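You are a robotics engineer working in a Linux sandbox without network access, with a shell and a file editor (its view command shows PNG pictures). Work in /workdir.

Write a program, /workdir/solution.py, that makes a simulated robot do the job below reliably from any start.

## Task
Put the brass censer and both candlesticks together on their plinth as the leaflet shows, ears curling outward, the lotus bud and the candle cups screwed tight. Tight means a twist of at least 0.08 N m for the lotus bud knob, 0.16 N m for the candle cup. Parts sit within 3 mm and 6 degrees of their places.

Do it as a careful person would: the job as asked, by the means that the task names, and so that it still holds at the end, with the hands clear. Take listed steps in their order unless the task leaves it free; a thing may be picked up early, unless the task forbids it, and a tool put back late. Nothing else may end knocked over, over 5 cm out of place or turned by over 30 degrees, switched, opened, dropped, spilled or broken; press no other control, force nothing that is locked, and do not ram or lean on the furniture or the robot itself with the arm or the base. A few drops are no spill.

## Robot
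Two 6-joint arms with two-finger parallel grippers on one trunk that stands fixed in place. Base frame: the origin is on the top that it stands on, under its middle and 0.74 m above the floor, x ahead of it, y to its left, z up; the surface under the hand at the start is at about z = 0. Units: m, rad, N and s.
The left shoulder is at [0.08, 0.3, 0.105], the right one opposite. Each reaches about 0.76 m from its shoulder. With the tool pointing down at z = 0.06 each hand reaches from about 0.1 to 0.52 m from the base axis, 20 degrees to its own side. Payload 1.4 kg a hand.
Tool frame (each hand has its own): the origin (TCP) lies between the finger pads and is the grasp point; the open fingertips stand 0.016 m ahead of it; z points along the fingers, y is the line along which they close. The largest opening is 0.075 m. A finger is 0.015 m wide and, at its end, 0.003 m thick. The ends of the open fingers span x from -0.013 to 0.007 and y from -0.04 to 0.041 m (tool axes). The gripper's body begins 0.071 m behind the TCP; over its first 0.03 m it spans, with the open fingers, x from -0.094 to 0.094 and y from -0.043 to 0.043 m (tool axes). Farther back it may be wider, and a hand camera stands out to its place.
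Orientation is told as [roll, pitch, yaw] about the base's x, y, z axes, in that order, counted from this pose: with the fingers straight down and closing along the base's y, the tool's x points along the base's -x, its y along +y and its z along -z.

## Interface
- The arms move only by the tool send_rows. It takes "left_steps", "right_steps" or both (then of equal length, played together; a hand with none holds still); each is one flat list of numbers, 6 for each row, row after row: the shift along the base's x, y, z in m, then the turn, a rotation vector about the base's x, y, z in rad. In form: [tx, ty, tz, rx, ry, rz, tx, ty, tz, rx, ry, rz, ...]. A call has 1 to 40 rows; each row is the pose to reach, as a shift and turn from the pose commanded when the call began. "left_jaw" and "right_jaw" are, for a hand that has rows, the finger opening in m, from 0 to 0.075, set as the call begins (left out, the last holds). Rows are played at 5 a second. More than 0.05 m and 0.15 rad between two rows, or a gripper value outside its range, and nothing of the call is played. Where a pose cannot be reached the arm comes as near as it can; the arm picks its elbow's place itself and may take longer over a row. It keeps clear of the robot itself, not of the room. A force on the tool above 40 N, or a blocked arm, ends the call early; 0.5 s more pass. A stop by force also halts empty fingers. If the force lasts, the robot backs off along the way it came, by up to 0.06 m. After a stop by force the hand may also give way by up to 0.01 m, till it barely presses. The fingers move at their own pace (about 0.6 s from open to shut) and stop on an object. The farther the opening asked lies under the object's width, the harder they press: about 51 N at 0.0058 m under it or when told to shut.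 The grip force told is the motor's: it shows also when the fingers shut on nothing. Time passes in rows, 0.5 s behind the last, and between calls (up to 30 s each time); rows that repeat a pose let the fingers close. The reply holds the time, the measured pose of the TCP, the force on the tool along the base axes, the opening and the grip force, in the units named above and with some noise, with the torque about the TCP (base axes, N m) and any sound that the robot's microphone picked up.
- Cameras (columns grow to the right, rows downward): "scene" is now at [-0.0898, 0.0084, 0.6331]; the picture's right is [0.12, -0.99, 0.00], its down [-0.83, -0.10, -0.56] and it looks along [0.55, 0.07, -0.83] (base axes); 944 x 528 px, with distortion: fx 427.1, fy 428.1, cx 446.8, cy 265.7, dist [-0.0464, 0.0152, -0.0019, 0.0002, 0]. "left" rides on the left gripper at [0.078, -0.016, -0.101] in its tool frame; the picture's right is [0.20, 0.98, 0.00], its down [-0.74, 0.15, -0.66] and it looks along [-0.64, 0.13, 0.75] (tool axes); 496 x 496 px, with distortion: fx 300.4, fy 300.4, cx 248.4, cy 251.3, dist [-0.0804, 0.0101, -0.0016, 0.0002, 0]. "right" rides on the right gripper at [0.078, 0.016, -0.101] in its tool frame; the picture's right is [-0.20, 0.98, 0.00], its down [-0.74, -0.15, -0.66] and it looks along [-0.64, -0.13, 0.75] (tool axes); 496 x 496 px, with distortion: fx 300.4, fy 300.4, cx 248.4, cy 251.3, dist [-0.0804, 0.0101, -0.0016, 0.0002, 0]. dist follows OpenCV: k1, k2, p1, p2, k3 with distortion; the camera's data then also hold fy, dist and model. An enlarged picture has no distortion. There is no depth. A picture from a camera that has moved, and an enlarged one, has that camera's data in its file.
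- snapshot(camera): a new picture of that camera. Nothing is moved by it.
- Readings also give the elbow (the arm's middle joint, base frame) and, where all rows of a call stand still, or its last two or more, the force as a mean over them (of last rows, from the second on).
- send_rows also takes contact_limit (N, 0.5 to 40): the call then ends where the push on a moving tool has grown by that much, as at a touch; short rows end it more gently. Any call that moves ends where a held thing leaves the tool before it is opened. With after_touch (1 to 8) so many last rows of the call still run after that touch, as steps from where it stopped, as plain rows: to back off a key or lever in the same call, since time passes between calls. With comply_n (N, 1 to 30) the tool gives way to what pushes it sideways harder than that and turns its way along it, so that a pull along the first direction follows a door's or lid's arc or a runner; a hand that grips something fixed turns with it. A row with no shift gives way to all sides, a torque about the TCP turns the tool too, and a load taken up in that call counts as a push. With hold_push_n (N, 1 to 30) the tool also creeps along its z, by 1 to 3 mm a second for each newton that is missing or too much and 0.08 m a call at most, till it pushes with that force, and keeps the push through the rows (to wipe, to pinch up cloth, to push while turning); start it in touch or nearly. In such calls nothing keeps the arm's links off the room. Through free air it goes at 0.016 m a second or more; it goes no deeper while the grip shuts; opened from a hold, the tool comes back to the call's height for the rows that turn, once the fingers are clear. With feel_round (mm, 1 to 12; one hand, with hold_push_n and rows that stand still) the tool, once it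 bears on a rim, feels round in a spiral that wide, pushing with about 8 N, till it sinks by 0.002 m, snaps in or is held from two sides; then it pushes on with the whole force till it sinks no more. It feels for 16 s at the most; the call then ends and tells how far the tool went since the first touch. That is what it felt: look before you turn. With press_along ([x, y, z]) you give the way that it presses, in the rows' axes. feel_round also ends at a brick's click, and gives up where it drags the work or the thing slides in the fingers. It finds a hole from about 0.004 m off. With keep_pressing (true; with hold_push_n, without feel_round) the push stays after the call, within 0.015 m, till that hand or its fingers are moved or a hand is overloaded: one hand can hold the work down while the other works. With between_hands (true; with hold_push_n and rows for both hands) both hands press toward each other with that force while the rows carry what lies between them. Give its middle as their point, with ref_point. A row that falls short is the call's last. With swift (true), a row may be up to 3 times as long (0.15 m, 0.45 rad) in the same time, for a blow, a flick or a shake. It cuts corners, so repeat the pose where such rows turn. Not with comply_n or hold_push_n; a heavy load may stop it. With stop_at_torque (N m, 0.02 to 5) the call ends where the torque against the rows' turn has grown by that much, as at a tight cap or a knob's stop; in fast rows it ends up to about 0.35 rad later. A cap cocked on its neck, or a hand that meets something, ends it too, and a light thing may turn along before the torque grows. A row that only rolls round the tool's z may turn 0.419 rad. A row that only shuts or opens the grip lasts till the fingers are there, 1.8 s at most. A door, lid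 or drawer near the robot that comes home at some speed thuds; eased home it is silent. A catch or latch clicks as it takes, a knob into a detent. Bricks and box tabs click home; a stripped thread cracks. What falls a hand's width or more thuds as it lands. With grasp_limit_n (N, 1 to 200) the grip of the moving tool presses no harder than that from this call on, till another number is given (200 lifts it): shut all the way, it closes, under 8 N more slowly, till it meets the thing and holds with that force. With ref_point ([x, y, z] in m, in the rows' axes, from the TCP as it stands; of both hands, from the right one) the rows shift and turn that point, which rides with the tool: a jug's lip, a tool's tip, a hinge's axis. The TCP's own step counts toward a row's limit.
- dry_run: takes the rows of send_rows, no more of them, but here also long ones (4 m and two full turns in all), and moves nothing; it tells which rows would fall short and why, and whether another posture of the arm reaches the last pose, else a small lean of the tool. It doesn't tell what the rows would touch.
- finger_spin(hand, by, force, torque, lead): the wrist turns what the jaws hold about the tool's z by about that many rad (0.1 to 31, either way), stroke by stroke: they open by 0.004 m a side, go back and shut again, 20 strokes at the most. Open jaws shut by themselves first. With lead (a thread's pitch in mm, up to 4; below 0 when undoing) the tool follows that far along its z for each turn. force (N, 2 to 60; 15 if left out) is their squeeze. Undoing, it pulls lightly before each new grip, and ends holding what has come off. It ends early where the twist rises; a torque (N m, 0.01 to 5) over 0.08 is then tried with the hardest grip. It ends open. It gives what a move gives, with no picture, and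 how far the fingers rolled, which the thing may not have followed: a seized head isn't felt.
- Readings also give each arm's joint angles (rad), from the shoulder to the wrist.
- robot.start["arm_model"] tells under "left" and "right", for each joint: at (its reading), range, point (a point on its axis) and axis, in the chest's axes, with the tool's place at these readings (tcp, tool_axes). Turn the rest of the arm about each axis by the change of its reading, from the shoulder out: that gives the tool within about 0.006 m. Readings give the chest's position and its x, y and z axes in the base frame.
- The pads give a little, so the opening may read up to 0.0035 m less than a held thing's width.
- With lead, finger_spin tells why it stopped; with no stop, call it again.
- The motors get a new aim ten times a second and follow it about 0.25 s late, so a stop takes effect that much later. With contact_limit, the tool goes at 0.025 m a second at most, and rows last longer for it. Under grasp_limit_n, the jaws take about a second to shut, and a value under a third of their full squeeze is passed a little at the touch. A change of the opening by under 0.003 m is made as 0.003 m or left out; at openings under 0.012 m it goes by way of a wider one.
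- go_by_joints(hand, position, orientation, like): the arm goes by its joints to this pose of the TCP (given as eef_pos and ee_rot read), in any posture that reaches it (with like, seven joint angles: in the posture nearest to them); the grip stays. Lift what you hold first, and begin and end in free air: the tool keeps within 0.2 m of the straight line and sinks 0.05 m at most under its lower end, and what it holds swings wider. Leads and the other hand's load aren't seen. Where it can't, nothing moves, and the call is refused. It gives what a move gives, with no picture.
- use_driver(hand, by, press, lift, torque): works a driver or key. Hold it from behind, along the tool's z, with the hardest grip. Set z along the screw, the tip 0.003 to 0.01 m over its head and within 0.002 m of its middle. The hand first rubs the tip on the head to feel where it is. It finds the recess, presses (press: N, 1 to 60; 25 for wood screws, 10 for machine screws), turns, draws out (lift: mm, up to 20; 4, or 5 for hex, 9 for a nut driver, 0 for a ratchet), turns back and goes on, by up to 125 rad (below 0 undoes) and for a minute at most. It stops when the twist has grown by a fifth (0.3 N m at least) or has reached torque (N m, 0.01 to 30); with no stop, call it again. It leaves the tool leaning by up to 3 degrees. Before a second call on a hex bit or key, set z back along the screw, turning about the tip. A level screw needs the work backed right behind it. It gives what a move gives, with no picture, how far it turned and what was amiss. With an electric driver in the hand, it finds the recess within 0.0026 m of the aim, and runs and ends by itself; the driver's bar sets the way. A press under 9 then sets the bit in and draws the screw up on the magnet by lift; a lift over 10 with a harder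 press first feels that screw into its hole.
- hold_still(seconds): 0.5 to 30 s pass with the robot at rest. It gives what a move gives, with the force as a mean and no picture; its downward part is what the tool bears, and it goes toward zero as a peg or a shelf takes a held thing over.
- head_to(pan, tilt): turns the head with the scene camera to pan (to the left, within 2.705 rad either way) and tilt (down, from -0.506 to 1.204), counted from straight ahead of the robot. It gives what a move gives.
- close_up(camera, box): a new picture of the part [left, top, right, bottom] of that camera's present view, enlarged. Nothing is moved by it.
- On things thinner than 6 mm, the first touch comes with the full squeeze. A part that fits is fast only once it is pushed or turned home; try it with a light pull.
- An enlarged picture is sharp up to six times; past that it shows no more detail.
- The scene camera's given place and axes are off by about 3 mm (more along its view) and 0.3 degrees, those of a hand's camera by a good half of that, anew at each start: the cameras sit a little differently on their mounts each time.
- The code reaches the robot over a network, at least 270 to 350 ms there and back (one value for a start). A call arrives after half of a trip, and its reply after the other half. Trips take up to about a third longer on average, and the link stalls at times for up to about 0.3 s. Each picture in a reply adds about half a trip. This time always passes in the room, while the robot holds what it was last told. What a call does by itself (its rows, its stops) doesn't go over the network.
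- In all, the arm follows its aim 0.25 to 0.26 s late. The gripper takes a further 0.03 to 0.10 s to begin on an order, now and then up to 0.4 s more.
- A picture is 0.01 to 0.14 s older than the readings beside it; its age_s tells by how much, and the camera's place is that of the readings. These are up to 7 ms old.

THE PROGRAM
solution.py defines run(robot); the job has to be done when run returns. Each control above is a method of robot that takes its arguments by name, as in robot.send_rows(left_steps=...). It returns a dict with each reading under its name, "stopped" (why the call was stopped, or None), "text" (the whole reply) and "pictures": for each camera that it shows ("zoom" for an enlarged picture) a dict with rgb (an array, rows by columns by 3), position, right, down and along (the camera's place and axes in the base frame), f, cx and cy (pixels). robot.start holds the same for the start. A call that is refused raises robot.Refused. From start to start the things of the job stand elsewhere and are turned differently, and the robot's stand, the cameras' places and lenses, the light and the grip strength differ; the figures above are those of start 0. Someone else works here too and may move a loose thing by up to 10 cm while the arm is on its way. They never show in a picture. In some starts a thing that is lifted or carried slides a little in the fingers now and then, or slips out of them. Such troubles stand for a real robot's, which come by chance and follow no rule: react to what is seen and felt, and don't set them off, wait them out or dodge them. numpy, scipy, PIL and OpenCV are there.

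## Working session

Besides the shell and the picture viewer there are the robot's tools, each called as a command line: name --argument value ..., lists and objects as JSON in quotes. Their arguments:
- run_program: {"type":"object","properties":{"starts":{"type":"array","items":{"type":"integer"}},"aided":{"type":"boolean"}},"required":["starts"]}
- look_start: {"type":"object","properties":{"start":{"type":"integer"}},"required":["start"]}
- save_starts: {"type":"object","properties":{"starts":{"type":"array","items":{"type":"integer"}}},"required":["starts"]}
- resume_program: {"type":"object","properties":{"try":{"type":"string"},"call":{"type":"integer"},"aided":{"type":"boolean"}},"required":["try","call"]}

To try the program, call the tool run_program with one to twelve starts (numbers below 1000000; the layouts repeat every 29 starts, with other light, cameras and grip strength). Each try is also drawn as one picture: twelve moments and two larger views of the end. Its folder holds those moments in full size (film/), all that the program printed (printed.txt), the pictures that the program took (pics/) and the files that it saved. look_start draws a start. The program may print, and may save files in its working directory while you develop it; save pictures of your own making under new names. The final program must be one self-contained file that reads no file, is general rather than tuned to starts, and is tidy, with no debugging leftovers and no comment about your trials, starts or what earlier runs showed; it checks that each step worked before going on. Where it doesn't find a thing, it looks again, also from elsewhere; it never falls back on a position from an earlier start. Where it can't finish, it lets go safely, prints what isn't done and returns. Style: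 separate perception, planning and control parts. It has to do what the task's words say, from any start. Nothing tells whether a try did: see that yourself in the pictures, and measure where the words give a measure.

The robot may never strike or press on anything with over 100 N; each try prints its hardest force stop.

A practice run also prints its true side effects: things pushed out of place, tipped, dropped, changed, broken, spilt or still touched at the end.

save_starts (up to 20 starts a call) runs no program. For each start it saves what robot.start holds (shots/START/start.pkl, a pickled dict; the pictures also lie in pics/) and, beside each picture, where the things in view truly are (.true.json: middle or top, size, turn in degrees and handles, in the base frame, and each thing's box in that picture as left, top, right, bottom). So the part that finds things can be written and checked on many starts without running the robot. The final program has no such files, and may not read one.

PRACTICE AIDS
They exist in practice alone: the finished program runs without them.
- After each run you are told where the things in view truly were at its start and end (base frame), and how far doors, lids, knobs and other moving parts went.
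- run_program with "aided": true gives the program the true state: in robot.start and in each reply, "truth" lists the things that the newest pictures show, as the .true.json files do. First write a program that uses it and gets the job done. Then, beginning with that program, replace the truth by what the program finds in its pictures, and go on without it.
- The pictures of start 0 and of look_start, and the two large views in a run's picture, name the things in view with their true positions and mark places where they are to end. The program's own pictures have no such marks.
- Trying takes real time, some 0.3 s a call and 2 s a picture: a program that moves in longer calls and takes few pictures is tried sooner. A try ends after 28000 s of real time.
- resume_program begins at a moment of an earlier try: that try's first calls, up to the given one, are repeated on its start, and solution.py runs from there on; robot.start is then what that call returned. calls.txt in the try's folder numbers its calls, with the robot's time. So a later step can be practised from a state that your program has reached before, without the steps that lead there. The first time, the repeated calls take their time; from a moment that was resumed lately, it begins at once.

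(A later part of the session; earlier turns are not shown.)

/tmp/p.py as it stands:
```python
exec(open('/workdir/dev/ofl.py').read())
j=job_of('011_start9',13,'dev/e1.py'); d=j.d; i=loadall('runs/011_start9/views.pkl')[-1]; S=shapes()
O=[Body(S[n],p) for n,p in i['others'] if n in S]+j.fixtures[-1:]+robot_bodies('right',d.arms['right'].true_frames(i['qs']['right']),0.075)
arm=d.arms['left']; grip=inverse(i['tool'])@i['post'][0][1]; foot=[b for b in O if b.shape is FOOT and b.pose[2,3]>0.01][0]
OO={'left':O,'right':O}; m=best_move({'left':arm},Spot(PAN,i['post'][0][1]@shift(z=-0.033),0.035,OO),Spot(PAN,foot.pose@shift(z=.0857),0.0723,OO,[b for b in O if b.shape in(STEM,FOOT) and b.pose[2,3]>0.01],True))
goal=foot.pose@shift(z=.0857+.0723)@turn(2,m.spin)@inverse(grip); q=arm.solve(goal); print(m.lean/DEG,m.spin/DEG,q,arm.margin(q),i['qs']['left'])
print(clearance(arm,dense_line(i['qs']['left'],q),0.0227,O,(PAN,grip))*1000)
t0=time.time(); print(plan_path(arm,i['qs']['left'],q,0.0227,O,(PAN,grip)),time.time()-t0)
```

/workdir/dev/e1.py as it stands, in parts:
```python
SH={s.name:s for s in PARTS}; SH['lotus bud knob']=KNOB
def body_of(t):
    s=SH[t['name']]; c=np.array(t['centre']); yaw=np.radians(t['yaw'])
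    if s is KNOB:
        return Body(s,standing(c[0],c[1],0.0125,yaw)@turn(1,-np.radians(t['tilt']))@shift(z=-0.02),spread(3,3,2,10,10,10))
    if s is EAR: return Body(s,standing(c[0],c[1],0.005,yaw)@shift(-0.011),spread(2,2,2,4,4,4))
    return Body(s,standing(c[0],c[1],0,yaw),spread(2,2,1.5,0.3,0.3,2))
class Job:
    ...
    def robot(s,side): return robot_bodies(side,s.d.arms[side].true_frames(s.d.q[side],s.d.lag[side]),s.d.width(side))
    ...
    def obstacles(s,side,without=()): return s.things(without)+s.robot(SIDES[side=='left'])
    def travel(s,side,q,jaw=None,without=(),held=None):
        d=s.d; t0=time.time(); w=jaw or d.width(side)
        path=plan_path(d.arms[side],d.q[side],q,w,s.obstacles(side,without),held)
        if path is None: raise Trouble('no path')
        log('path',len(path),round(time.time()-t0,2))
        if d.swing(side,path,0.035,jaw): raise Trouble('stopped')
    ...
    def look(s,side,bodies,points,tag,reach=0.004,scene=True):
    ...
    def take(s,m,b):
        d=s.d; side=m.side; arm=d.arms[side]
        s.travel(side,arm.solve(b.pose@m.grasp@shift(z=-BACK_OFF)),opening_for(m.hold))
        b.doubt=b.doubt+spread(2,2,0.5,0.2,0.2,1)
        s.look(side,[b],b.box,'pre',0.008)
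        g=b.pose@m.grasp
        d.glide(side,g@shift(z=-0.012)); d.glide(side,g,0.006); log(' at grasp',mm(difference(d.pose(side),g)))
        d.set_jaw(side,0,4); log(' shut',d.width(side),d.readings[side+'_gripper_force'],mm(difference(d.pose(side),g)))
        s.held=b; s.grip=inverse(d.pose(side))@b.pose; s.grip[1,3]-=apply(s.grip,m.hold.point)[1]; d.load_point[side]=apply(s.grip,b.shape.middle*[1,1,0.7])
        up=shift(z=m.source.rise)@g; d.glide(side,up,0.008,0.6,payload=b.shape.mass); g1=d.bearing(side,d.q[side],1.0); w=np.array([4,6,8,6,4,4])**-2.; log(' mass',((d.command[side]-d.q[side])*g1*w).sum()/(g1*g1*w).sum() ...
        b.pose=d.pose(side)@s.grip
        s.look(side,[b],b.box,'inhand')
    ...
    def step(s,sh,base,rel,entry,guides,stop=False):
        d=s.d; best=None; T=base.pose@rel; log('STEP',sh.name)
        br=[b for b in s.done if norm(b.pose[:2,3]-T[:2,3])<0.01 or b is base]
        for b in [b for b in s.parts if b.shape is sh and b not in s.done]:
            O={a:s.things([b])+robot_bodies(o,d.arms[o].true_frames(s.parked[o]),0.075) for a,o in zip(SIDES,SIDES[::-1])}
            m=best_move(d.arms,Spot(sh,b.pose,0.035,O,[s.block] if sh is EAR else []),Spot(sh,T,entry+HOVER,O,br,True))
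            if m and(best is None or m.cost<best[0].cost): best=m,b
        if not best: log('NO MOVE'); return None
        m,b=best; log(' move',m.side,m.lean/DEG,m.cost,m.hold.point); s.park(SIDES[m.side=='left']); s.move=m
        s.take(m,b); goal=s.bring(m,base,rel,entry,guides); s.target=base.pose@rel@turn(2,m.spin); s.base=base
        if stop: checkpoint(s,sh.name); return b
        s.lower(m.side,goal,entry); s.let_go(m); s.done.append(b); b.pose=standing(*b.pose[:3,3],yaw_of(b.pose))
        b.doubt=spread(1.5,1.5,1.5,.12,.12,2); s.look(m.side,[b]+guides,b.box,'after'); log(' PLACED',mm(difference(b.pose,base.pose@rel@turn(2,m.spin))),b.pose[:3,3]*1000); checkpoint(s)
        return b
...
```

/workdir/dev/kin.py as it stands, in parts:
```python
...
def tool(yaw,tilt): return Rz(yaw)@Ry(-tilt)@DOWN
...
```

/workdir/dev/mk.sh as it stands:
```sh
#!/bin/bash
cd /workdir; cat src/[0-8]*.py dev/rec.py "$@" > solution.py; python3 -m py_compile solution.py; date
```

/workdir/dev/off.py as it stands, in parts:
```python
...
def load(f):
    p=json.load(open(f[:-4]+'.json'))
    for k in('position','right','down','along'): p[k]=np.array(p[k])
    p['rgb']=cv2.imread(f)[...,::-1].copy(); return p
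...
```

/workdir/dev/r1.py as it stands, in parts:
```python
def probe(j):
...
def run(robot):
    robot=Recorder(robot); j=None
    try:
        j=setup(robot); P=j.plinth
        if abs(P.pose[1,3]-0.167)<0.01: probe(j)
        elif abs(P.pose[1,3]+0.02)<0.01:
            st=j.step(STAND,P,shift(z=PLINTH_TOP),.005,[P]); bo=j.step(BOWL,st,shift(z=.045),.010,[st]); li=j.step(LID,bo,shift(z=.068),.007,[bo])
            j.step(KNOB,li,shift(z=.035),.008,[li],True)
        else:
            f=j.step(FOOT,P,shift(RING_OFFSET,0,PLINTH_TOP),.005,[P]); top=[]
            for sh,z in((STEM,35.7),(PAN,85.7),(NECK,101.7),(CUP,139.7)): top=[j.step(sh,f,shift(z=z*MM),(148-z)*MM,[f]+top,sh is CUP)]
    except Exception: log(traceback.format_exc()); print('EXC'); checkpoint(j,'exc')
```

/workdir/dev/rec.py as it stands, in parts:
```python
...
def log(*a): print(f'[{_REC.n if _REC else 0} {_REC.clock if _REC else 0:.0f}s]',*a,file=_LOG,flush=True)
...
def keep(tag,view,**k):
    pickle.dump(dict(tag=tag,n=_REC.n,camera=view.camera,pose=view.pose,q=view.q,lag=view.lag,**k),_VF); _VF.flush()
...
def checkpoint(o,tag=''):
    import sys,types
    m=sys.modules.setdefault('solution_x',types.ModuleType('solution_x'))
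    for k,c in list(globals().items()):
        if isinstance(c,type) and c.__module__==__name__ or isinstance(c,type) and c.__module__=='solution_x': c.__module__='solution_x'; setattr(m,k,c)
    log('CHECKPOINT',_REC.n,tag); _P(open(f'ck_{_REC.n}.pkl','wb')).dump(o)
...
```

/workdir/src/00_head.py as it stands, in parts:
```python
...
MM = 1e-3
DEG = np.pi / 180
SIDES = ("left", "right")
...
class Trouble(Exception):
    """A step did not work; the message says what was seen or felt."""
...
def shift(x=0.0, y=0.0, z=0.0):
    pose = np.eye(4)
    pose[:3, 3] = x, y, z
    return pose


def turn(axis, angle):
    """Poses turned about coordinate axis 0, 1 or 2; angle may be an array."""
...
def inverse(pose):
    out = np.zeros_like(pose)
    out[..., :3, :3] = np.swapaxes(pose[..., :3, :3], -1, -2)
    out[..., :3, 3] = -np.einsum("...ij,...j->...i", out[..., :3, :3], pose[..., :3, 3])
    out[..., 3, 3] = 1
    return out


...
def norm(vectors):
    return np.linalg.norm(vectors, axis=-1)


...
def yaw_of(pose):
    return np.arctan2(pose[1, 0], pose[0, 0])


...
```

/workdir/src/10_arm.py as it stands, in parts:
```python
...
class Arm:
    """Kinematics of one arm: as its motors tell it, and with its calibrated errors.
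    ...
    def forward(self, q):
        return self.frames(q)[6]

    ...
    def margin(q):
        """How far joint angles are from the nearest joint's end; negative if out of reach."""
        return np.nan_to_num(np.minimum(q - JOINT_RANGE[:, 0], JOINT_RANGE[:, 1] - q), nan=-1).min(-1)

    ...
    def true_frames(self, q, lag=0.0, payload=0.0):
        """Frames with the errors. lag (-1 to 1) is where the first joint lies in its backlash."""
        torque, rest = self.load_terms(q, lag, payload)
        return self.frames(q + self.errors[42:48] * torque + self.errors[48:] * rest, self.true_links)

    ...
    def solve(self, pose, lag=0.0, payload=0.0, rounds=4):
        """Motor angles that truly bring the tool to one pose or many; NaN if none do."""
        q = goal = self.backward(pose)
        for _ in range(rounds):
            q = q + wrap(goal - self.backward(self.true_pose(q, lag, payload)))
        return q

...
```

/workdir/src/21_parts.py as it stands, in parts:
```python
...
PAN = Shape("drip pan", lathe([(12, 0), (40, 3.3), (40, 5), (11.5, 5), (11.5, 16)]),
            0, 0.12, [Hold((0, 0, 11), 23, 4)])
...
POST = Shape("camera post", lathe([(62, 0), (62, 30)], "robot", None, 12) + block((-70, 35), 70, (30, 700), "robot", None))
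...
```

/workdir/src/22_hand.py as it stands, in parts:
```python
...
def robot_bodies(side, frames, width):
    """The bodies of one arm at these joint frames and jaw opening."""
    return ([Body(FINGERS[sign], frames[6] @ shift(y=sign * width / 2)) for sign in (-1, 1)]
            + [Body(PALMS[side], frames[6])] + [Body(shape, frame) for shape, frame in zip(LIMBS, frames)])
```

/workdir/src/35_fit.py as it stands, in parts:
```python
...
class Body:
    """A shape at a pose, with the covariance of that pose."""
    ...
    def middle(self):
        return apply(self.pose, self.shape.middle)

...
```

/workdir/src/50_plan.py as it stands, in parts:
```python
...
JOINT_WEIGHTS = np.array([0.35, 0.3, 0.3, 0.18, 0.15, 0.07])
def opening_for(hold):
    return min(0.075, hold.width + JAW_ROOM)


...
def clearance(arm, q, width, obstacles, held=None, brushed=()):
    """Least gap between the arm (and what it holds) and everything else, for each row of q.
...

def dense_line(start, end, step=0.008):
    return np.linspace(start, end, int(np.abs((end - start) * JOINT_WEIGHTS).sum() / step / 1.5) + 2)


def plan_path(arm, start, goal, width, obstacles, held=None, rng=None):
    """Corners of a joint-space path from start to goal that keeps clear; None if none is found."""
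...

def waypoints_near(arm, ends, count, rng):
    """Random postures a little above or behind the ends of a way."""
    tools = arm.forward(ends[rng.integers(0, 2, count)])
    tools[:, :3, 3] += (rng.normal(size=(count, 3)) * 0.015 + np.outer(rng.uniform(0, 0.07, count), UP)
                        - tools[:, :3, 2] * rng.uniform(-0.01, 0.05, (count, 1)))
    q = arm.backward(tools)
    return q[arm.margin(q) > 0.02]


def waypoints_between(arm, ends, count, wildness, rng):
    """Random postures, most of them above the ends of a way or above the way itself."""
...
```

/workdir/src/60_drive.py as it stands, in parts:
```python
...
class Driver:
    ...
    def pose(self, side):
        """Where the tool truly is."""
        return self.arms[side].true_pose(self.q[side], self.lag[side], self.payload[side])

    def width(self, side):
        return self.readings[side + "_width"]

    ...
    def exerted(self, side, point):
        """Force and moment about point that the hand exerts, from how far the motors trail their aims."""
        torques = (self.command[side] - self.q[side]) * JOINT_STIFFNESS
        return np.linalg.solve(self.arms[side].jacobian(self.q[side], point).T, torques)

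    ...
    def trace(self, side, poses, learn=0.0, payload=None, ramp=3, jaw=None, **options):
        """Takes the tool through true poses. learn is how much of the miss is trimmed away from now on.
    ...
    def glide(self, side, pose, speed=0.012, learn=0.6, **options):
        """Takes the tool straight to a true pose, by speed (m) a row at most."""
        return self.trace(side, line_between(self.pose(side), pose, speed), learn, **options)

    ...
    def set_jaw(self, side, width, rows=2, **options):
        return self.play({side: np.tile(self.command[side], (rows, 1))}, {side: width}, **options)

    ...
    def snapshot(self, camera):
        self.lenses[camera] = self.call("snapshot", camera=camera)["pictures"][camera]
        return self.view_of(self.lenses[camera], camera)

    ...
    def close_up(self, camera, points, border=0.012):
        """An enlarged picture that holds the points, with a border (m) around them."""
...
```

run_program --starts '[0,4,9]' --aided true

```text
start 0: the program ran to its end; ended at 255 s after 168 calls; force stops 0; side effects: al bud is still touched; picture: runs/012_start0/film.png
truly, at the start (base frame, m): altar plinth middle [0.258, -0.02, 0.013], turned -12.0 degrees; censer stand middle [0.333, 0.228, 0.028], turned -26.0 degrees; censer bowl middle [0.136, 0.492, 0.038], turned 87.0 degrees; censer ear middle [0.241, -0.176, 0.048], turned -89.0 degrees; censer ear middle [0.286, -0.176, 0.048], turned -89.0 degrees; censer lid middle [0.286, -0.295, 0.022], turned 179.0 degrees; candlestick foot middle [0.364, 0.338, 0.074], turned -110.0 degrees; fluted stem middle [0.266, 0.534, 0.025], turned 1.0 degrees; drip pan middle [0.442, 0.466, 0.008], turned 101.0 degrees; candlestick foot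 middle [0.422, 0.123, 0.074], turned 23.0 degrees; drip pan middle [0.424, -0.419, 0.008], turned 66.0 degrees; plain neck middle [0.47, -0.305, 0.019], turned 178.0 degrees; lotus bud knob middle [0.526, -0.255, 0.013], turned 107.0 degrees; candle cup middle [0.182, 0.21, 0.017], turned 177.0 degrees; candle cup middle [0.419, -0.195, 0.017], turned -109.0 degrees; ear block middle [0.264, -0.166, 0.013], turned -89.0 degrees
truly, at the end (base frame, m): altar plinth middle [0.258, -0.02, 0.013], turned -12.0 degrees; censer stand middle [0.259, -0.021, 0.048], turned -12.0 degrees; censer bowl middle [0.165, 0.576, 0.038], turned 88.0 degrees; censer ear middle [0.241, -0.176, 0.048], turned -89.0 degrees; censer ear middle [0.286, -0.176, 0.048], turned -89.0 degrees; censer lid middle [0.146, 0.005, 0.037], turned -155.0 degrees; candlestick foot middle [0.364, 0.338, 0.074], turned -110.0 degrees; fluted stem middle [0.266, 0.534, 0.025], turned 1.0 degrees; drip pan middle [0.442, 0.466, 0.008], turned 101.0 degrees; plain neck middle [0.219, 0.461, 0.019], turned -104.0 degrees; candlestick foot middle [0.422, 0.123, 0.074], turned 23.0 degrees; fluted stem middle [0.122, -0.369, 0.025], turned -11.0 degrees; drip pan middle [0.424, -0.419, 0.008], turned 66.0 degrees; plain neck middle [0.47, -0.305, 0.019], turned 178.0 degrees; lotus bud knob middle [0.244, -0.006, 0.184], turned -157.0 degrees; candle cup middle [0.182, 0.21, 0.017], turned 177.0 degrees

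start 4: the program ran to its end; ended at 61 s after 153 calls; force stops 0; side effects: none; picture: runs/012_start4/film.png
truly, at the start (base frame, m): altar plinth middle [0.31, 0.167, 0.013], turned -88.0 degrees; censer stand middle [0.419, 0.175, 0.028], turned -92.0 degrees; censer bowl middle [0.471, 0.605, 0.038], turned 2.0 degrees; censer ear middle [0.246, -0.132, 0.048], turned -100.0 degrees; censer ear middle [0.29, -0.14, 0.048], turned -100.0 degrees; censer lid middle [0.401, -0.083, 0.022], turned -82.0 degrees; candlestick foot middle [0.417, 0.413, 0.074], turned 11.0 degrees; fluted stem middle [0.105, 0.624, 0.025], turned 57.0 degrees; drip pan middle [0.221, 0.446, 0.008], turned -137.0 degrees; plain neck middle [0.261, 0.582, 0.019], turned 97.0 degrees; candlestick foot middle [0.431, 0.061, 0.074], turned -2.0 degrees; fluted stem middle [0.083, -0.085, 0.025], turned -57.0 degrees; drip pan middle [0.3, -0.235, 0.008], turned -105.0 degrees; plain neck middle [0.513, -0.157, 0.019], turned -44.0 degrees; lotus bud knob middle [0.205, -0.339, 0.013], turned -65.0 degrees; candle cup middle [0.2, 0.568, 0.017], turned 109.0 degrees
truly, at the end (base frame, m): altar plinth middle [0.31, 0.167, 0.013], turned -88.0 degrees; censer stand middle [0.419, 0.175, 0.028], turned -92.0 degrees; censer bowl middle [0.471, 0.605, 0.038], turned 2.0 degrees; censer ear middle [0.246, -0.132, 0.048], turned -100.0 degrees; censer ear middle [0.29, -0.14, 0.048], turned -100.0 degrees; censer lid middle [0.401, -0.083, 0.022], turned -82.0 degrees; candlestick foot middle [0.417, 0.413, 0.074], turned 11.0 degrees; fluted stem middle [0.105, 0.624, 0.025], turned 57.0 degrees; drip pan middle [0.221, 0.446, 0.008], turned -137.0 degrees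; candlestick foot middle [0.431, 0.061, 0.074], turned -2.0 degrees; fluted stem middle [0.083, -0.085, 0.025], turned -57.0 degrees; drip pan middle [0.3, -0.235, 0.008], turned -105.0 degrees; plain neck middle [0.513, -0.157, 0.019], turned -44.0 degrees; lotus bud knob middle [0.205, -0.339, 0.013], turned -65.0 degrees; candle cup middle [0.609, -0.087, 0.017], turned -5.0 degrees

start 9: the program ran to its end; ended at 109 s after 73 calls; force stops 0; side effects: al pan is still touched; picture: runs/012_start9/film.png
truly, at the start (base frame, m): altar plinth middle [0.272, 0.0, 0.013], turned -90.0 degrees; censer stand middle [0.453, 0.013, 0.028], turned -133.0 degrees; censer bowl middle [0.225, 0.308, 0.038], turned -78.0 degrees; censer ear middle [0.295, -0.25, 0.048], turned -79.0 degrees; censer ear middle [0.339, -0.242, 0.048], turned -79.0 degrees; censer lid middle [0.172, -0.434, 0.022], turned -85.0 degrees; candlestick foot middle [0.147, 0.038, 0.074], turned -80.0 degrees; drip pan middle [0.543, 0.396, 0.008], turned -103.0 degrees; plain neck middle [0.358, 0.313, 0.019], turned 87.0 degrees; candlestick foot middle [0.401, -0.336, 0.074], turned -142.0 degrees; fluted stem middle [0.113, -0.16, 0.025], turned -70.0 degrees; drip pan middle [0.557, -0.367, 0.008], turned 107.0 degrees; plain neck middle [0.381, -0.157, 0.019], turned -63.0 degrees; candle cup middle [0.426, 0.423, 0.017], turned 80.0 degrees; candle cup middle [0.479, -0.235, 0.017], turned -40.0 degrees; ear block middle [0.315, -0.236, 0.013], turned -79.0 degrees
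truly, at the end (base frame, m): altar plinth middle [0.272, 0.0, 0.013], turned -90.0 degrees; censer stand middle [0.453, 0.013, 0.028], turned -133.0 degrees; censer bowl middle [0.225, 0.308, 0.038], turned -78.0 degrees; censer ear middle [0.295, -0.25, 0.048], turned -79.0 degrees; censer ear middle [0.339, -0.242, 0.048], turned -79.0 degrees; censer lid middle [0.172, -0.434, 0.022], turned -85.0 degrees; candlestick foot middle [0.272, -0.131, 0.094], turned -106.0 degrees; drip pan middle [0.542, 0.395, 0.039], turned -103.0 degrees; plain neck middle [0.358, 0.313, 0.019], turned 87.0 degrees; candlestick foot middle [0.401, -0.336, 0.074], turned -142.0 degrees; fluted stem middle [0.272, -0.131, 0.081], turned -28.0 degrees; drip pan middle [0.557, -0.367, 0.008], turned 107.0 degrees; plain neck middle [0.381, -0.157, 0.019], turned -63.0 degrees; lotus bud knob middle [0.383, -0.555, 0.013], turned -67.0 degrees; candle cup middle [0.426, 0.423, 0.017], turned 80.0 degrees; candle cup middle [0.479, -0.235, 0.017], turned -40.0 degrees
EXC
```

```bash
cd /workdir && for s in 0 9; do grep -E 'STEP|move|miss|down|PLACED|mass 0.[0-9]{4}|CHECK|says|STOP|Error|Trouble' runs/012_start$s/log.txt | cut -c1-150 | sed 's/ mass.*trim.*//'; done; python3 -c "
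import pickle
o=pickle.load(open('runs/012_start4/probe.pkl','rb')); print(len(o))
for x in o[:4]: print(x['kind'],len(x['Q']),x['text'][:600])"
```

```text
[72 115s] CHECKPOINT 72 setup
[72 115s] STEP censer stand
[72 115s]  move right 37.5 0.23962164766760638 [0.    0.    0.044]
[79 133s]  mass 0.3701112532254988
[85 138s]  miss [-3.  -2.6 -2.6 -0.7  0.2  0.2] 0.0428
[88 140s]  miss [-1.4 -0.2 -1.9 -0.3  0.2 -0.1] 0.0428
[91 143s]  miss [ 0.4 -0.4 -0.1 -0.1 -0.   0. ] 0.0428
[92 146s]  down -2 [-0.6 -0.1  2.6 -0.2 -0.   0. ] [-0.1, -0.5, 3.5] 0.0428
[97 150s]  PLACED [ 0.4 -1.1  0.2  0.  -0.2  0. ] [261.4829 -20.9623  21.4252]
[97 150s] CHECKPOINT 97 
[97 150s] STEP censer bowl
[97 150s]  move left 22.5 0.3199973157795624 [0.   0.   0.07]
[105 168s]  mass 0.03874864828064238
[111 176s]  miss [ 3.4 -8.5 10.2 -2.6 -1.3  1.2] 0.0
[114 179s]  miss [ 1.3 -4.   4.  -0.6  0.6  0.5] 0.0
[117 181s]  miss [ 1.8 -2.   1.9  0.4 -0.   0.1] 0.0
[118 185s]  down -2 [ -4.2   7.8 -11.2   2.3   1.1   0.1] [-1.8, 3.1, -2.2] 0.0
[123 190s]  PLACED [ -5.6  10.6 -14.4  -0.2   0.4   0.4] [253.9307  -8.9998  53.2251]
[123 190s] CHECKPOINT 123 
[123 190s] STEP censer lid
[123 190s]  move right 22.5 0.49749182075429044 [0.    0.    0.011]
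[131 209s]  mass 0.1793397422605699
[137 215s]  miss [-0.9 -2.3 -1.5  2.3 -0.7  0. ] 0.056
[140 218s]  miss [ 1.  -0.  -1.   0.2 -0.5  0. ] 0.056
[143 220s]  miss [ 2.7 -0.1  0.2  0.2 -0.7  0.1] 0.056
[144 223s]  down -2 [-2.3 -1.  -2.6 -0.7  0.4 -0. ] [-1.1, -3.1, -2.8] 0.056
[149 228s]  PLACED [-2.1 -0.9 -5.2  0.   0.1 -0. ] [246.0895  -9.1083 116.5848]
[149 228s] CHECKPOINT 149 
[149 228s] STEP lotus bud
[149 228s]  move right 59.99999999999999 1.1804912318289718 [0.    0.    0.018]
[156 242s]  mass 0.03486131876946796
[162 250s]  miss [-1.2 -1.3 -0.8 -1.1  0.7  0.5] 0.0232
[165 252s]  miss [-1.8 -0.8 -0.6 -0.8  0.2  0.2] 0.0232
[168 254s]  miss [-1.   1.9  1.2  0.6  0.1 -0.1] 0.0232
[168 254s] CHECKPOINT 168 lotus bud
[13 16s] CHECKPOINT 13 setup
[13 16s] STEP candlestick foot
[13 16s]  move left 67.5 0.7319517997033502 [0.    0.    0.085]
[20 35s]  mass 0.28345988126184923
[26 41s]  miss [ 0.1 -1.8  2.2  0.1  0.5  0.8] 0.0053
[29 44s]  miss [ 0.5 -1.1  2.9  0.   0.1  0.3] 0.0053
[32 47s]  miss [ 0.6 -0.9  2.9 -0.5 -0.7 -0.3] 0.0053
[33 50s]  down -2 [-0.3 -0.5  6.8 -0.7 -0.5 -0. ] [-0.7, 2.0, 5.7] 0.0053
[38 55s]  PLACED [ 0.1 -2.4  1.5 -0.   0.   0.2] [ 274.377  -133.4488   21.8822]
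[38 55s] CHECKPOINT 38 
[38 55s] STEP fluted stem
[38 55s]  move left 52.5 0.45358146293003515 [0.     0.     0.0485]
[45 68s]  mass 0.16561942394016935
[51 74s]  miss [-0.1 -2.6  5.  -0.4  0.4  0.6] 0.0227
[54 76s]  miss [ 4.1 -1.3  2.  -1.  -0.6  0.9] 0.0227
[57 79s]  miss [ 0.7 -1.6  0.5 -1.  -0.9 -1.4] 0.0227
[58 82s]  down 105 [ 0.4  0.5 -0.5  0.2  0.   0.1] [-1.8, 3.4, -3.2] 0.0227
[59 87s]  down -2 [-1.   1.9  0.6  0.7  0.2  0.3] [-0.2, -0.9, 3.5] 0.0227
[64 92s]  PLACED [-2.9  4.4  1.4 -0.7 -0.1 -4.5] [ 271.3802 -129.1245   58.7397]
[64 92s] CHECKPOINT 64 
[64 92s] STEP drip pan
[64 92s]  move left 37.5 0.39180888148741777 [0.    0.    0.011]
[71 107s]  mass 0.13873183115147672
    if path is None: raise Trouble('no path')
solution_x.Trouble: no path
[73 107s] CHECKPOINT 73 exc
140
0 33 left hand would fall short: row 25, 26, 27, 28, 29, 30, 31, 32, 33, 34, 35, 36 (row 25: the arm would meet the robot's body; short by 0.007 m and 0.0 rad; no clear posture reaches the last pose from here)
1 18 left hand would fall short: row 11, 12, 13, 14, 15, 16, 17, 18, 19, 20, 21 (row 11: the arm would meet the robot's body; short by 0.005 m and 0.0 rad; no clear posture reaches the last pose from here; it does with the tool turned by [-0.07, 0.227, 0.105] rad about the base axes)
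2 21 left hand would fall short: row 20, 21, 22, 23, 24 (row 20: the arm would meet the other arm; short by 0.003 m and 0.0 rad; no clear posture reaches the last pose from here)
3 33 left hand would fall short: row 33, 34, 35, 36 (row 33: the arm would meet the robot's body; short by 0.01 m and 0.0 rad; no clear posture reaches the last pose from here)
```

```bash
cd /workdir && cat >> /tmp/p.py <<'E'
L=dense_line(i['qs']['left'],q)
print([(o.shape.name,o.pose[:3,3],clearance(arm,L,0.0227,[o],(PAN,grip)).min()) for o in O if clearance(arm,L,0.0227,[o],(PAN,grip)).min()<0.01])
ends=np.array([i['qs']['left'],q]); W=waypoints_between(arm,ends,60,1,np.random.default_rng(0)); print(np.c_[arm.forward(W)[:,:3,3],clearance(arm,W,0.0227,O,(PAN,grip))][:12])
for e in ends: print(np.array([clearance(arm,dense_line(e,w),0.0227,O,(PAN,grip)).min() for w in W]).round(3))
E
python3 /tmp/p.py | tail -n +6
cat > /tmp/q.py <<'E'
exec(open('/workdir/dev/ofl.py').read())
import re
o=pickle.load(open('runs/012_start4/probe.pkl','rb')); A={s:Arm(s) for s in SIDES}; R={}
for x in o:
    s=x['side']; m=re.search(r'\(row (\d+): ([^;]*); short by ([\d.]+)',x['text']); other=robot_bodies(SIDES[s=='left'],A[SIDES[s=='left']].true_frames(x['qs'][SIDES[s=='left']]),0.075)
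    if not m: R.setdefault('none',[]).append(x['kind']); continue
    k=int(m.group(1))-4
    if k<1: continue
    Q=x['Q'][k-1:k+1]; own=clearance(A[s],Q,0.075,[]); post=clearance(A[s],Q,0.075,[Body(POST,np.eye(4))]); oth=clearance(A[s],Q,0.075,other)
    why='own' if own[1]<=min(post[1],oth[1]) else 'post' if post[1]<oth[1] else 'other'
    R.setdefault((m.group(2),why),[]).append(round(1000*min(own[1],post[1],oth[1])))
for k,v in R.items(): print(k,sorted(v))
E
python3 /tmp/q.py
```

```text
[('leaflet', array([ 0.5459, -0.0269,  0.    ]), np.float64(-0.015843979619908154))]
[[ 0.3403  0.0438  0.3212  0.04  ]
 [ 0.4935  0.4258  0.1383  0.04  ]
 [ 0.5605  0.4019  0.1127  0.04  ]
 [ 0.5823  0.4598  0.2744  0.04  ]
 [ 0.232  -0.1172  0.2308  0.038 ]
 [ 0.3631 -0.0974  0.2565  0.04  ]
 [ 0.2924  0.1785  0.2499  0.04  ]
 [ 0.2787 -0.1247  0.2337  0.0374]
 [ 0.57    0.3946  0.2068  0.04  ]
 [ 0.4203  0.3783  0.1001  0.04  ]
 [ 0.2147 -0.0758  0.3293  0.04  ]
 [ 0.4122  0.3111  0.2165  0.04  ]]
[-0.01   0.04   0.04   0.04  -0.02  -0.019  0.034 -0.016  0.04   0.032 -0.017  0.04  -0.021 -0.013  0.04   0.04   0.007  0.01   0.04  -0.001 -0.019 -0.002  0.04   0.032 -0.015  0.018  0.04  -0.001 -0.032  0.021 -0.016
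  0.04  -0.006  0.04   0.004 -0.017 -0.003  0.04   0.002  0.028  0.04   0.022 -0.004  0.04  -0.043  0.04   0.04  -0.012 -0.005  0.04  -0.017 -0.018  0.008  0.026 -0.013 -0.033 -0.001 -0.015 -0.019  0.003]
[ 0.015 -0.006 -0.014 -0.029  0.015  0.015  0.015  0.015 -0.018  0.015  0.015  0.015  0.015 -0.028 -0.026 -0.02   0.015  0.015  0.015  0.015  0.015  0.015  0.015  0.015  0.015  0.015 -0.005  0.015  0.015  0.015  0.015
 -0.02  -0.001 -0.032  0.015  0.015  0.015  0.015  0.015  0.015  0.015  0.015  0.015  0.015 -0.047  0.015 -0.     0.015 -0.047  0.015  0.015  0.015  0.015  0.015 -0.013  0.015  0.015  0.015 -0.004  0.015]
("the arm would meet the robot's body", 'post') [-4, -1, -1, -1, -1, -1, -1, -1, -1, -1, -1, -1, -1, -1, -1, -1, -1, -1, -1, -1, -1, -1, -1, -1, -1, -1, -1, -1, -1, -1, -1, -1, -1, -1, -1, -1, -1, -1, -1, -1, -1, -1, -1, -1, -1, -1, -1, 1, 1, 11]
("the arm would meet the robot's body", 'own') [-17, -12, -11, -10, -9, -7, -7, -6, -6, -5, -4, -4, -4, -4, -4, -3, -3, -3, -2, -2, -2, -1, 0, 2, 3, 17]
('the arm would meet the other arm', 'other') [-14, -13, -11, -10, -10, -10, -8, -8, -7, -4, -3, -2, -2, -1, 0, 0, 0, 0, 1, 4, 7]
none [0, 0, 1, 1, 1, 1, 1, 1, 2, 3, 3, 3, 3, 3, 3, 3, 3, 3]
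('the arm would meet the other arm', 'post') [-4, -4, 4]
```

```bash
cd /workdir && python3 - <<'E'
p='src/50_plan.py'; s=open(p).read()
a=s.index('def dense_line'); b=s.index('def waypoints_near')
s=s[:a]+'''class Router:
    """Finds a way for one arm through joint space that keeps clear of obstacles."""

    ROUNDS = ((22 * MM, 0, 0), (22 * MM, 50, 0.5), (16 * MM, 60, 1), (11 * MM, 80, 1.5), (7 * MM, 120, 2))

    def __init__(self, arm, start, goal, width, obstacles, held=None):
        self.arm, self.held, self.ends = arm, held, np.array([start, goal])
        self.gaps = lambda q: clearance(arm, q, width, obstacles, held)
        self.end_gaps, self.end_points = self.gaps(self.ends), arm.forward(self.ends)[:, :3, 3]

    def clear(self, q, wanted):
        """Which postures keep the wanted gap; less will do near the two ends."""
        away = norm(self.arm.forward(q)[:, None, :3, 3] - self.end_points)
        return self.gaps(q) >= np.minimum(wanted, (0.8 * self.end_gaps - MM + 0.15 * away).min(1))

    def clear_lines(self, starts, ends, wanted):
        """Which straight ways are clear; each is tried ever more finely."""
        good, pieces = np.ones(len(starts), bool), 2
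        lengths = (abs(ends - starts) * JOINT_WEIGHTS).sum(1)
        while len(live := np.flatnonzero(good & (lengths > 0.007 * pieces))):
            shares = np.arange(1, pieces, 2)[:, None, None] / pieces
            q = starts[live] + shares * (ends - starts)[live]
            good[live] = self.clear(q.reshape(-1, 6), wanted).reshape(q.shape[:2]).all(0)
            pieces *= 2
        return good

    def lengths(self, nodes):
        """Cost of the way between any two postures; tipping a heavy load counts too."""
        lengths = norm((nodes[:, None] - nodes) * JOINT_WEIGHTS) + 0.03
        if self.held:
            downs = (self.arm.forward(nodes) @ self.held[1])[:, 2, :3]
            tipping = np.minimum(norm(downs - downs[0]), norm(downs - downs[1])) * self.held[0].mass
            lengths += tipping[:, None] + tipping
        return lengths

    def route(self, rng):
        """The corners of the way after its start; None if none is found."""
        nodes, good = self.ends, np.zeros((2, 2), bool)
        for wanted, count, wildness in self.ROUNDS:
            fresh = np.r_[waypoints_between(self.arm, self.ends, count, wildness, rng),
                          waypoints_near(self.arm, self.ends, count // 3, rng)]
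            nodes = np.r_[nodes, fresh[self.clear(fresh, wanted)]] if len(fresh) else nodes
            lengths, good = self.lengths(nodes), np.pad(good, (0, len(nodes) - len(good)))
            tried = good | np.eye(len(nodes), dtype=bool)
            for attempt in range(5):
                far, before = dijkstra(sparse.csr_matrix(lengths * good), indices=[0, 1], return_predecessors=True)
                guess = np.where(np.isfinite(far), far, lengths[:2] + 1)
                through = guess[0][:, None] + lengths + guess[1]
                through[tried | (np.isinf(far[0])[:, None] & np.isinf(far[1]))] = np.inf
                order = np.argsort(through, axis=None)[:70]
                first, second = np.unravel_index(order[through.flat[order] < far[0, 1]], through.shape)
                if attempt == 4 or not len(first):
                    break
                tried[first, second] = tried[second, first] = True
                good[first, second] = good[second, first] = self.clear_lines(nodes[first], nodes[second], wanted)
            if np.isfinite(far[0, 1]):
                route = [before[1, 0]]
                while route[-1] != 1:
                    route.append(before[1, route[-1]])
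                return nodes[route]
        return None


'''+s[b:]
open(p,'w').write(s)
p='dev/e1.py'; s=open(p).read()
s=s.replace("plan_path(d.arms[side],d.q[side],q,w,s.obstacles(side,without),held)","Router(d.arms[side],d.q[side],q,w,s.obstacles(side,without),held).route(np.random.default_rng(0))")
s=s.replace("        s.held=b; s.grip","        if d.width(side)<m.hold.width-0.004: raise Trouble('empty')\n        s.held=b; s.grip")
s=s.replace("        s.look(side,[b],b.box,'pre',0.008)\n","""        s.look(side,[b],b.box,'pre',0.008)
        if b.support<0.55:
            d.snapshot('scene'); t=min([t for t in d.robot.truth if SH.get(t['name']) is b.shape],key=lambda t:norm(np.array(t['centre'][:2])-b.middle[:2])); b.pose=body_of(t).pose; log('MOVED'); return True
""").replace("s.take(m,b); goal=","\n        if s.take(m,b): return s.step(sh,base,rel,entry,guides,stop)\n        goal=").replace("        \n        if s.take","        if s.take")
open(p,'w').write(s)
E
cat > /tmp/p2.py <<'E'
exec(open('/tmp/p.py').read().split('print(clearance')[0])
for k in range(3):
    t0=time.time(); print(Router(arm,i['qs']['left'],q,0.0227,O,(PAN,grip)).route(np.random.default_rng(k)),time.time()-t0)
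E
python3 /tmp/p2.py; dev/mk.sh dev/tour.py dev/e1.py dev/r1.py
```

```text
37.5 285.0 [1.1203 0.4436 1.0601 1.0007 1.6576 0.0791] 0.5352976170374286 [-0.1518  0.487   1.5888  0.4483  1.6956  0.0869]
[[-0.1173  0.2346  1.7334  0.5599  1.7155  0.1153]
 [ 0.7746  0.0689  1.4678  0.9732  1.6694  0.0832]
 [ 1.1203  0.4436  1.0601  1.0007  1.6576  0.0791]] 0.15350914001464844
[[ 0.331  -0.0857  1.5252  1.0743  1.6633  0.0601]
 [ 1.1203  0.4436  1.0601  1.0007  1.6576  0.0791]] 0.07616567611694336
[[ 0.2091 -0.0565  1.4271  1.1548  1.7188  0.1308]
 [ 1.1203  0.4436  1.0601  1.0007  1.6576  0.0791]] 0.06867241859436035
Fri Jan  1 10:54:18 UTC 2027
```

```bash
cd /workdir && cat > dev/s1.py <<'E'
def tr(j,*names):
    return [(t['name'][-4:],np.round(np.array(t['centre'])*1000).astype(int).tolist(),t['yaw'],t['tilt']) for t in j.d.robot.truth if any(n in t['name'] for n in names) and norm(np.array(t['centre'][:2])-j.target[:2,3])<0.03]
def screw(j,strokes=14,press=0.3,limit=0.4):
    d=j.d; m=j.move; side=m.side; b=j.held; arm=d.arms[side]; T=j.target; names=('cup','foot','bud','lid')
    inv=inverse(j.grip); tool=lambda h,a:T@shift(z=h)@turn(2,a)@inv
    d.glide(side,tool(0.006,0),0.002,0,payload=-press,ramp=-2); h=(inverse(T)@d.pose(side)@j.grip)[2,3]
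    d.close_up('scene',T[None,:3,3],0.05); log('on',h*1000,tr(j,*names),d.exerted(side,T[:3,3]))
    A=np.arange(-180,181,5)*DEG; q=arm.solve(np.array([tool(0.004,a) for a in A])); ok=arm.margin(q)>0.06
    O=[o for o in j.obstacles(side,[b]) if norm(o.pose[:2,3]-T[:2,3])>0.01]; ok[ok]=clearance(arm,q[ok],opening_for(m.hold),O)>0.008
    lo=hi=36
    while lo>0 and ok[lo-1]: lo-=1
    while hi<72 and ok[hi+1]: hi+=1
    lo,hi=A[lo],A[hi]; log('range',lo/DEG,hi/DEG,'lean',m.lean/DEG); a=0
    for k in range(strokes):
        for seg in np.array_split(np.arange(a,lo,-0.1)[1:],3):
            if not len(seg): continue
            st=d.trace(side,np.array([tool(h,x) for x in seg]),stop_at_torque=limit); rel=inverse(T)@d.pose(side)@j.grip; h=rel[2,3]; a=yaw_of(rel)
            log(' turn',k,round(seg[-1]/DEG),round(a/DEG,1),(rel[:3,3]*1000).round(1),d.exerted(side,T[:3,3]).round(2),d.readings[side+'_moment'],tr(j,*names))
            if st: break
        d.trace(side,[tool(h,a)],payload=0.0); d.set_jaw(side,m.hold.width+0.012,2)
        keep('screw',d.close_up(side,b.box,0.01)); d.close_up('scene',T[None,:3,3],0.05); log('open',tr(j,*names)); checkpoint(j)
        if st: break
        d.trace(side,np.array([tool(h,x) for x in np.arange(a,hi,0.12)[1:]]+[tool(h,hi)]),0.6); a=hi; d.glide(side,tool(h,hi)); d.set_jaw(side,0,3); d.trace(side,[tool(h,a)],payload=-press)
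E
sed -i 's/j.step(KNOB,li,shift(z=.035),.008,\[li\],True)/&; screw(j)/; s/^    except Exception: log/            screw(j)\n&/' dev/r1.py; tail -12 dev/r1.py; dev/mk.sh dev/tour.py dev/e1.py dev/s1.py dev/r1.py
```

```text
    robot=Recorder(robot); j=None
    try:
        j=setup(robot); P=j.plinth
        if abs(P.pose[1,3]-0.167)<0.01: probe(j)
        elif abs(P.pose[1,3]+0.02)<0.01:
            st=j.step(STAND,P,shift(z=PLINTH_TOP),.005,[P]); bo=j.step(BOWL,st,shift(z=.045),.010,[st]); li=j.step(LID,bo,shift(z=.068),.007,[bo])
            j.step(KNOB,li,shift(z=.035),.008,[li],True); screw(j)
        else:
            f=j.step(FOOT,P,shift(RING_OFFSET,0,PLINTH_TOP),.005,[P]); top=[]
            for sh,z in((STEM,35.7),(PAN,85.7),(NECK,101.7),(CUP,139.7)): top=[j.step(sh,f,shift(z=z*MM),(148-z)*MM,[f]+top,sh is CUP)]
            screw(j)
    except Exception: log(traceback.format_exc()); print('EXC'); checkpoint(j,'exc')
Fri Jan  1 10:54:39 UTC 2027
```

run_program --starts '[0,9]' --aided true

```text
start 0: the program ran to its end; ended at 372 s after 237 calls; force stops 0; side effects: al stand is still touched; picture: runs/013_start0/film.png
truly, at the start (base frame, m): altar plinth middle [0.258, -0.02, 0.013], turned -12.0 degrees; censer stand middle [0.333, 0.228, 0.028], turned -26.0 degrees; censer bowl middle [0.136, 0.492, 0.038], turned 87.0 degrees; censer ear middle [0.241, -0.176, 0.048], turned -89.0 degrees; censer ear middle [0.286, -0.176, 0.048], turned -89.0 degrees; censer lid middle [0.286, -0.295, 0.022], turned 179.0 degrees; candlestick foot middle [0.364, 0.338, 0.074], turned -110.0 degrees; fluted stem middle [0.266, 0.534, 0.025], turned 1.0 degrees; drip pan middle [0.442, 0.466, 0.008], turned 101.0 degrees; candlestick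 foot middle [0.422, 0.123, 0.074], turned 23.0 degrees; drip pan middle [0.424, -0.419, 0.008], turned 66.0 degrees; plain neck middle [0.47, -0.305, 0.019], turned 178.0 degrees; lotus bud knob middle [0.526, -0.255, 0.013], turned 107.0 degrees; candle cup middle [0.182, 0.21, 0.017], turned 177.0 degrees; candle cup middle [0.419, -0.195, 0.017], turned -109.0 degrees; ear block middle [0.264, -0.166, 0.013], turned -89.0 degrees
truly, at the end (base frame, m): altar plinth middle [0.262, 0.015, 0.013], turned -16.0 degrees; censer stand middle [0.262, 0.017, 0.048], turned -16.0 degrees; censer bowl middle [0.289, 0.105, 0.038], turned -5.0 degrees; censer ear middle [0.333, -0.164, 0.048], turned -64.0 degrees; censer ear middle [0.371, -0.145, 0.048], turned -64.0 degrees; censer lid middle [0.265, 0.302, 0.024], turned -113.0 degrees; candlestick foot middle [0.364, 0.338, 0.074], turned -110.0 degrees; drip pan middle [0.442, 0.466, 0.008], turned 101.0 degrees; candlestick foot middle [0.422, 0.123, 0.074], turned 23.0 degrees; drip pan middle [0.424, -0.419, 0.008], turned 66.0 degrees; plain neck middle [0.47, -0.305, 0.019], turned 178.0 degrees; lotus bud knob middle [0.299, 0.29, 0.012], turned -99.0 degrees; candle cup middle [0.182, 0.21, 0.017], turned 177.0 degrees; candle cup middle [0.419, -0.195, 0.017], turned -109.0 degrees; ear block middle [0.347, -0.146, 0.013], turned -64.0 degrees; altar set leaflet middle [0.617, 0.095, 0.133], turned -90.0 degrees

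start 9: the program ran to its end; ended at 129 s after 87 calls; force stops 0; side effects: al pan is still touched; picture: runs/013_start9/film.png
truly, at the start (base frame, m): altar plinth middle [0.272, 0.0, 0.013], turned -90.0 degrees; censer stand middle [0.453, 0.013, 0.028], turned -133.0 degrees; censer bowl middle [0.225, 0.308, 0.038], turned -78.0 degrees; censer ear middle [0.295, -0.25, 0.048], turned -79.0 degrees; censer ear middle [0.339, -0.242, 0.048], turned -79.0 degrees; censer lid middle [0.172, -0.434, 0.022], turned -85.0 degrees; candlestick foot middle [0.147, 0.038, 0.074], turned -80.0 degrees; drip pan middle [0.543, 0.396, 0.008], turned -103.0 degrees; plain neck middle [0.358, 0.313, 0.019], turned 87.0 degrees; candlestick foot middle [0.401, -0.336, 0.074], turned -142.0 degrees; fluted stem middle [0.113, -0.16, 0.025], turned -70.0 degrees; drip pan middle [0.557, -0.367, 0.008], turned 107.0 degrees; plain neck middle [0.381, -0.157, 0.019], turned -63.0 degrees; candle cup middle [0.426, 0.423, 0.017], turned 80.0 degrees; candle cup middle [0.479, -0.235, 0.017], turned -40.0 degrees; ear block middle [0.315, -0.236, 0.013], turned -79.0 degrees
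truly, at the end (base frame, m): altar plinth middle [0.273, 0.0, 0.013], turned -90.0 degrees; censer stand middle [0.453, 0.013, 0.028], turned -133.0 degrees; censer bowl middle [0.225, 0.308, 0.038], turned -78.0 degrees; censer ear middle [0.304, -0.265, 0.048], turned -88.0 degrees; censer ear middle [0.348, -0.264, 0.048], turned -88.0 degrees; censer lid middle [0.172, -0.434, 0.022], turned -85.0 degrees; candlestick foot middle [0.279, -0.148, 0.098], turned -100.0 degrees; fluted stem middle [0.216, 0.46, 0.025], turned -129.0 degrees; drip pan middle [0.289, -0.169, 0.182], turned 180.0 degrees; plain neck middle [0.358, 0.313, 0.019], turned 87.0 degrees; candlestick foot middle [0.401, -0.336, 0.074], turned -142.0 degrees; fluted stem middle [0.316, -0.204, 0.017], turned 62.0 degrees; drip pan middle [0.557, -0.367, 0.008], turned 107.0 degrees; plain neck middle [0.381, -0.157, 0.019], turned -63.0 degrees; lotus bud knob middle [0.383, -0.555, 0.013], turned -67.0 degrees; candle cup middle [0.426, 0.423, 0.017], turned 80.0 degrees
EXC
```

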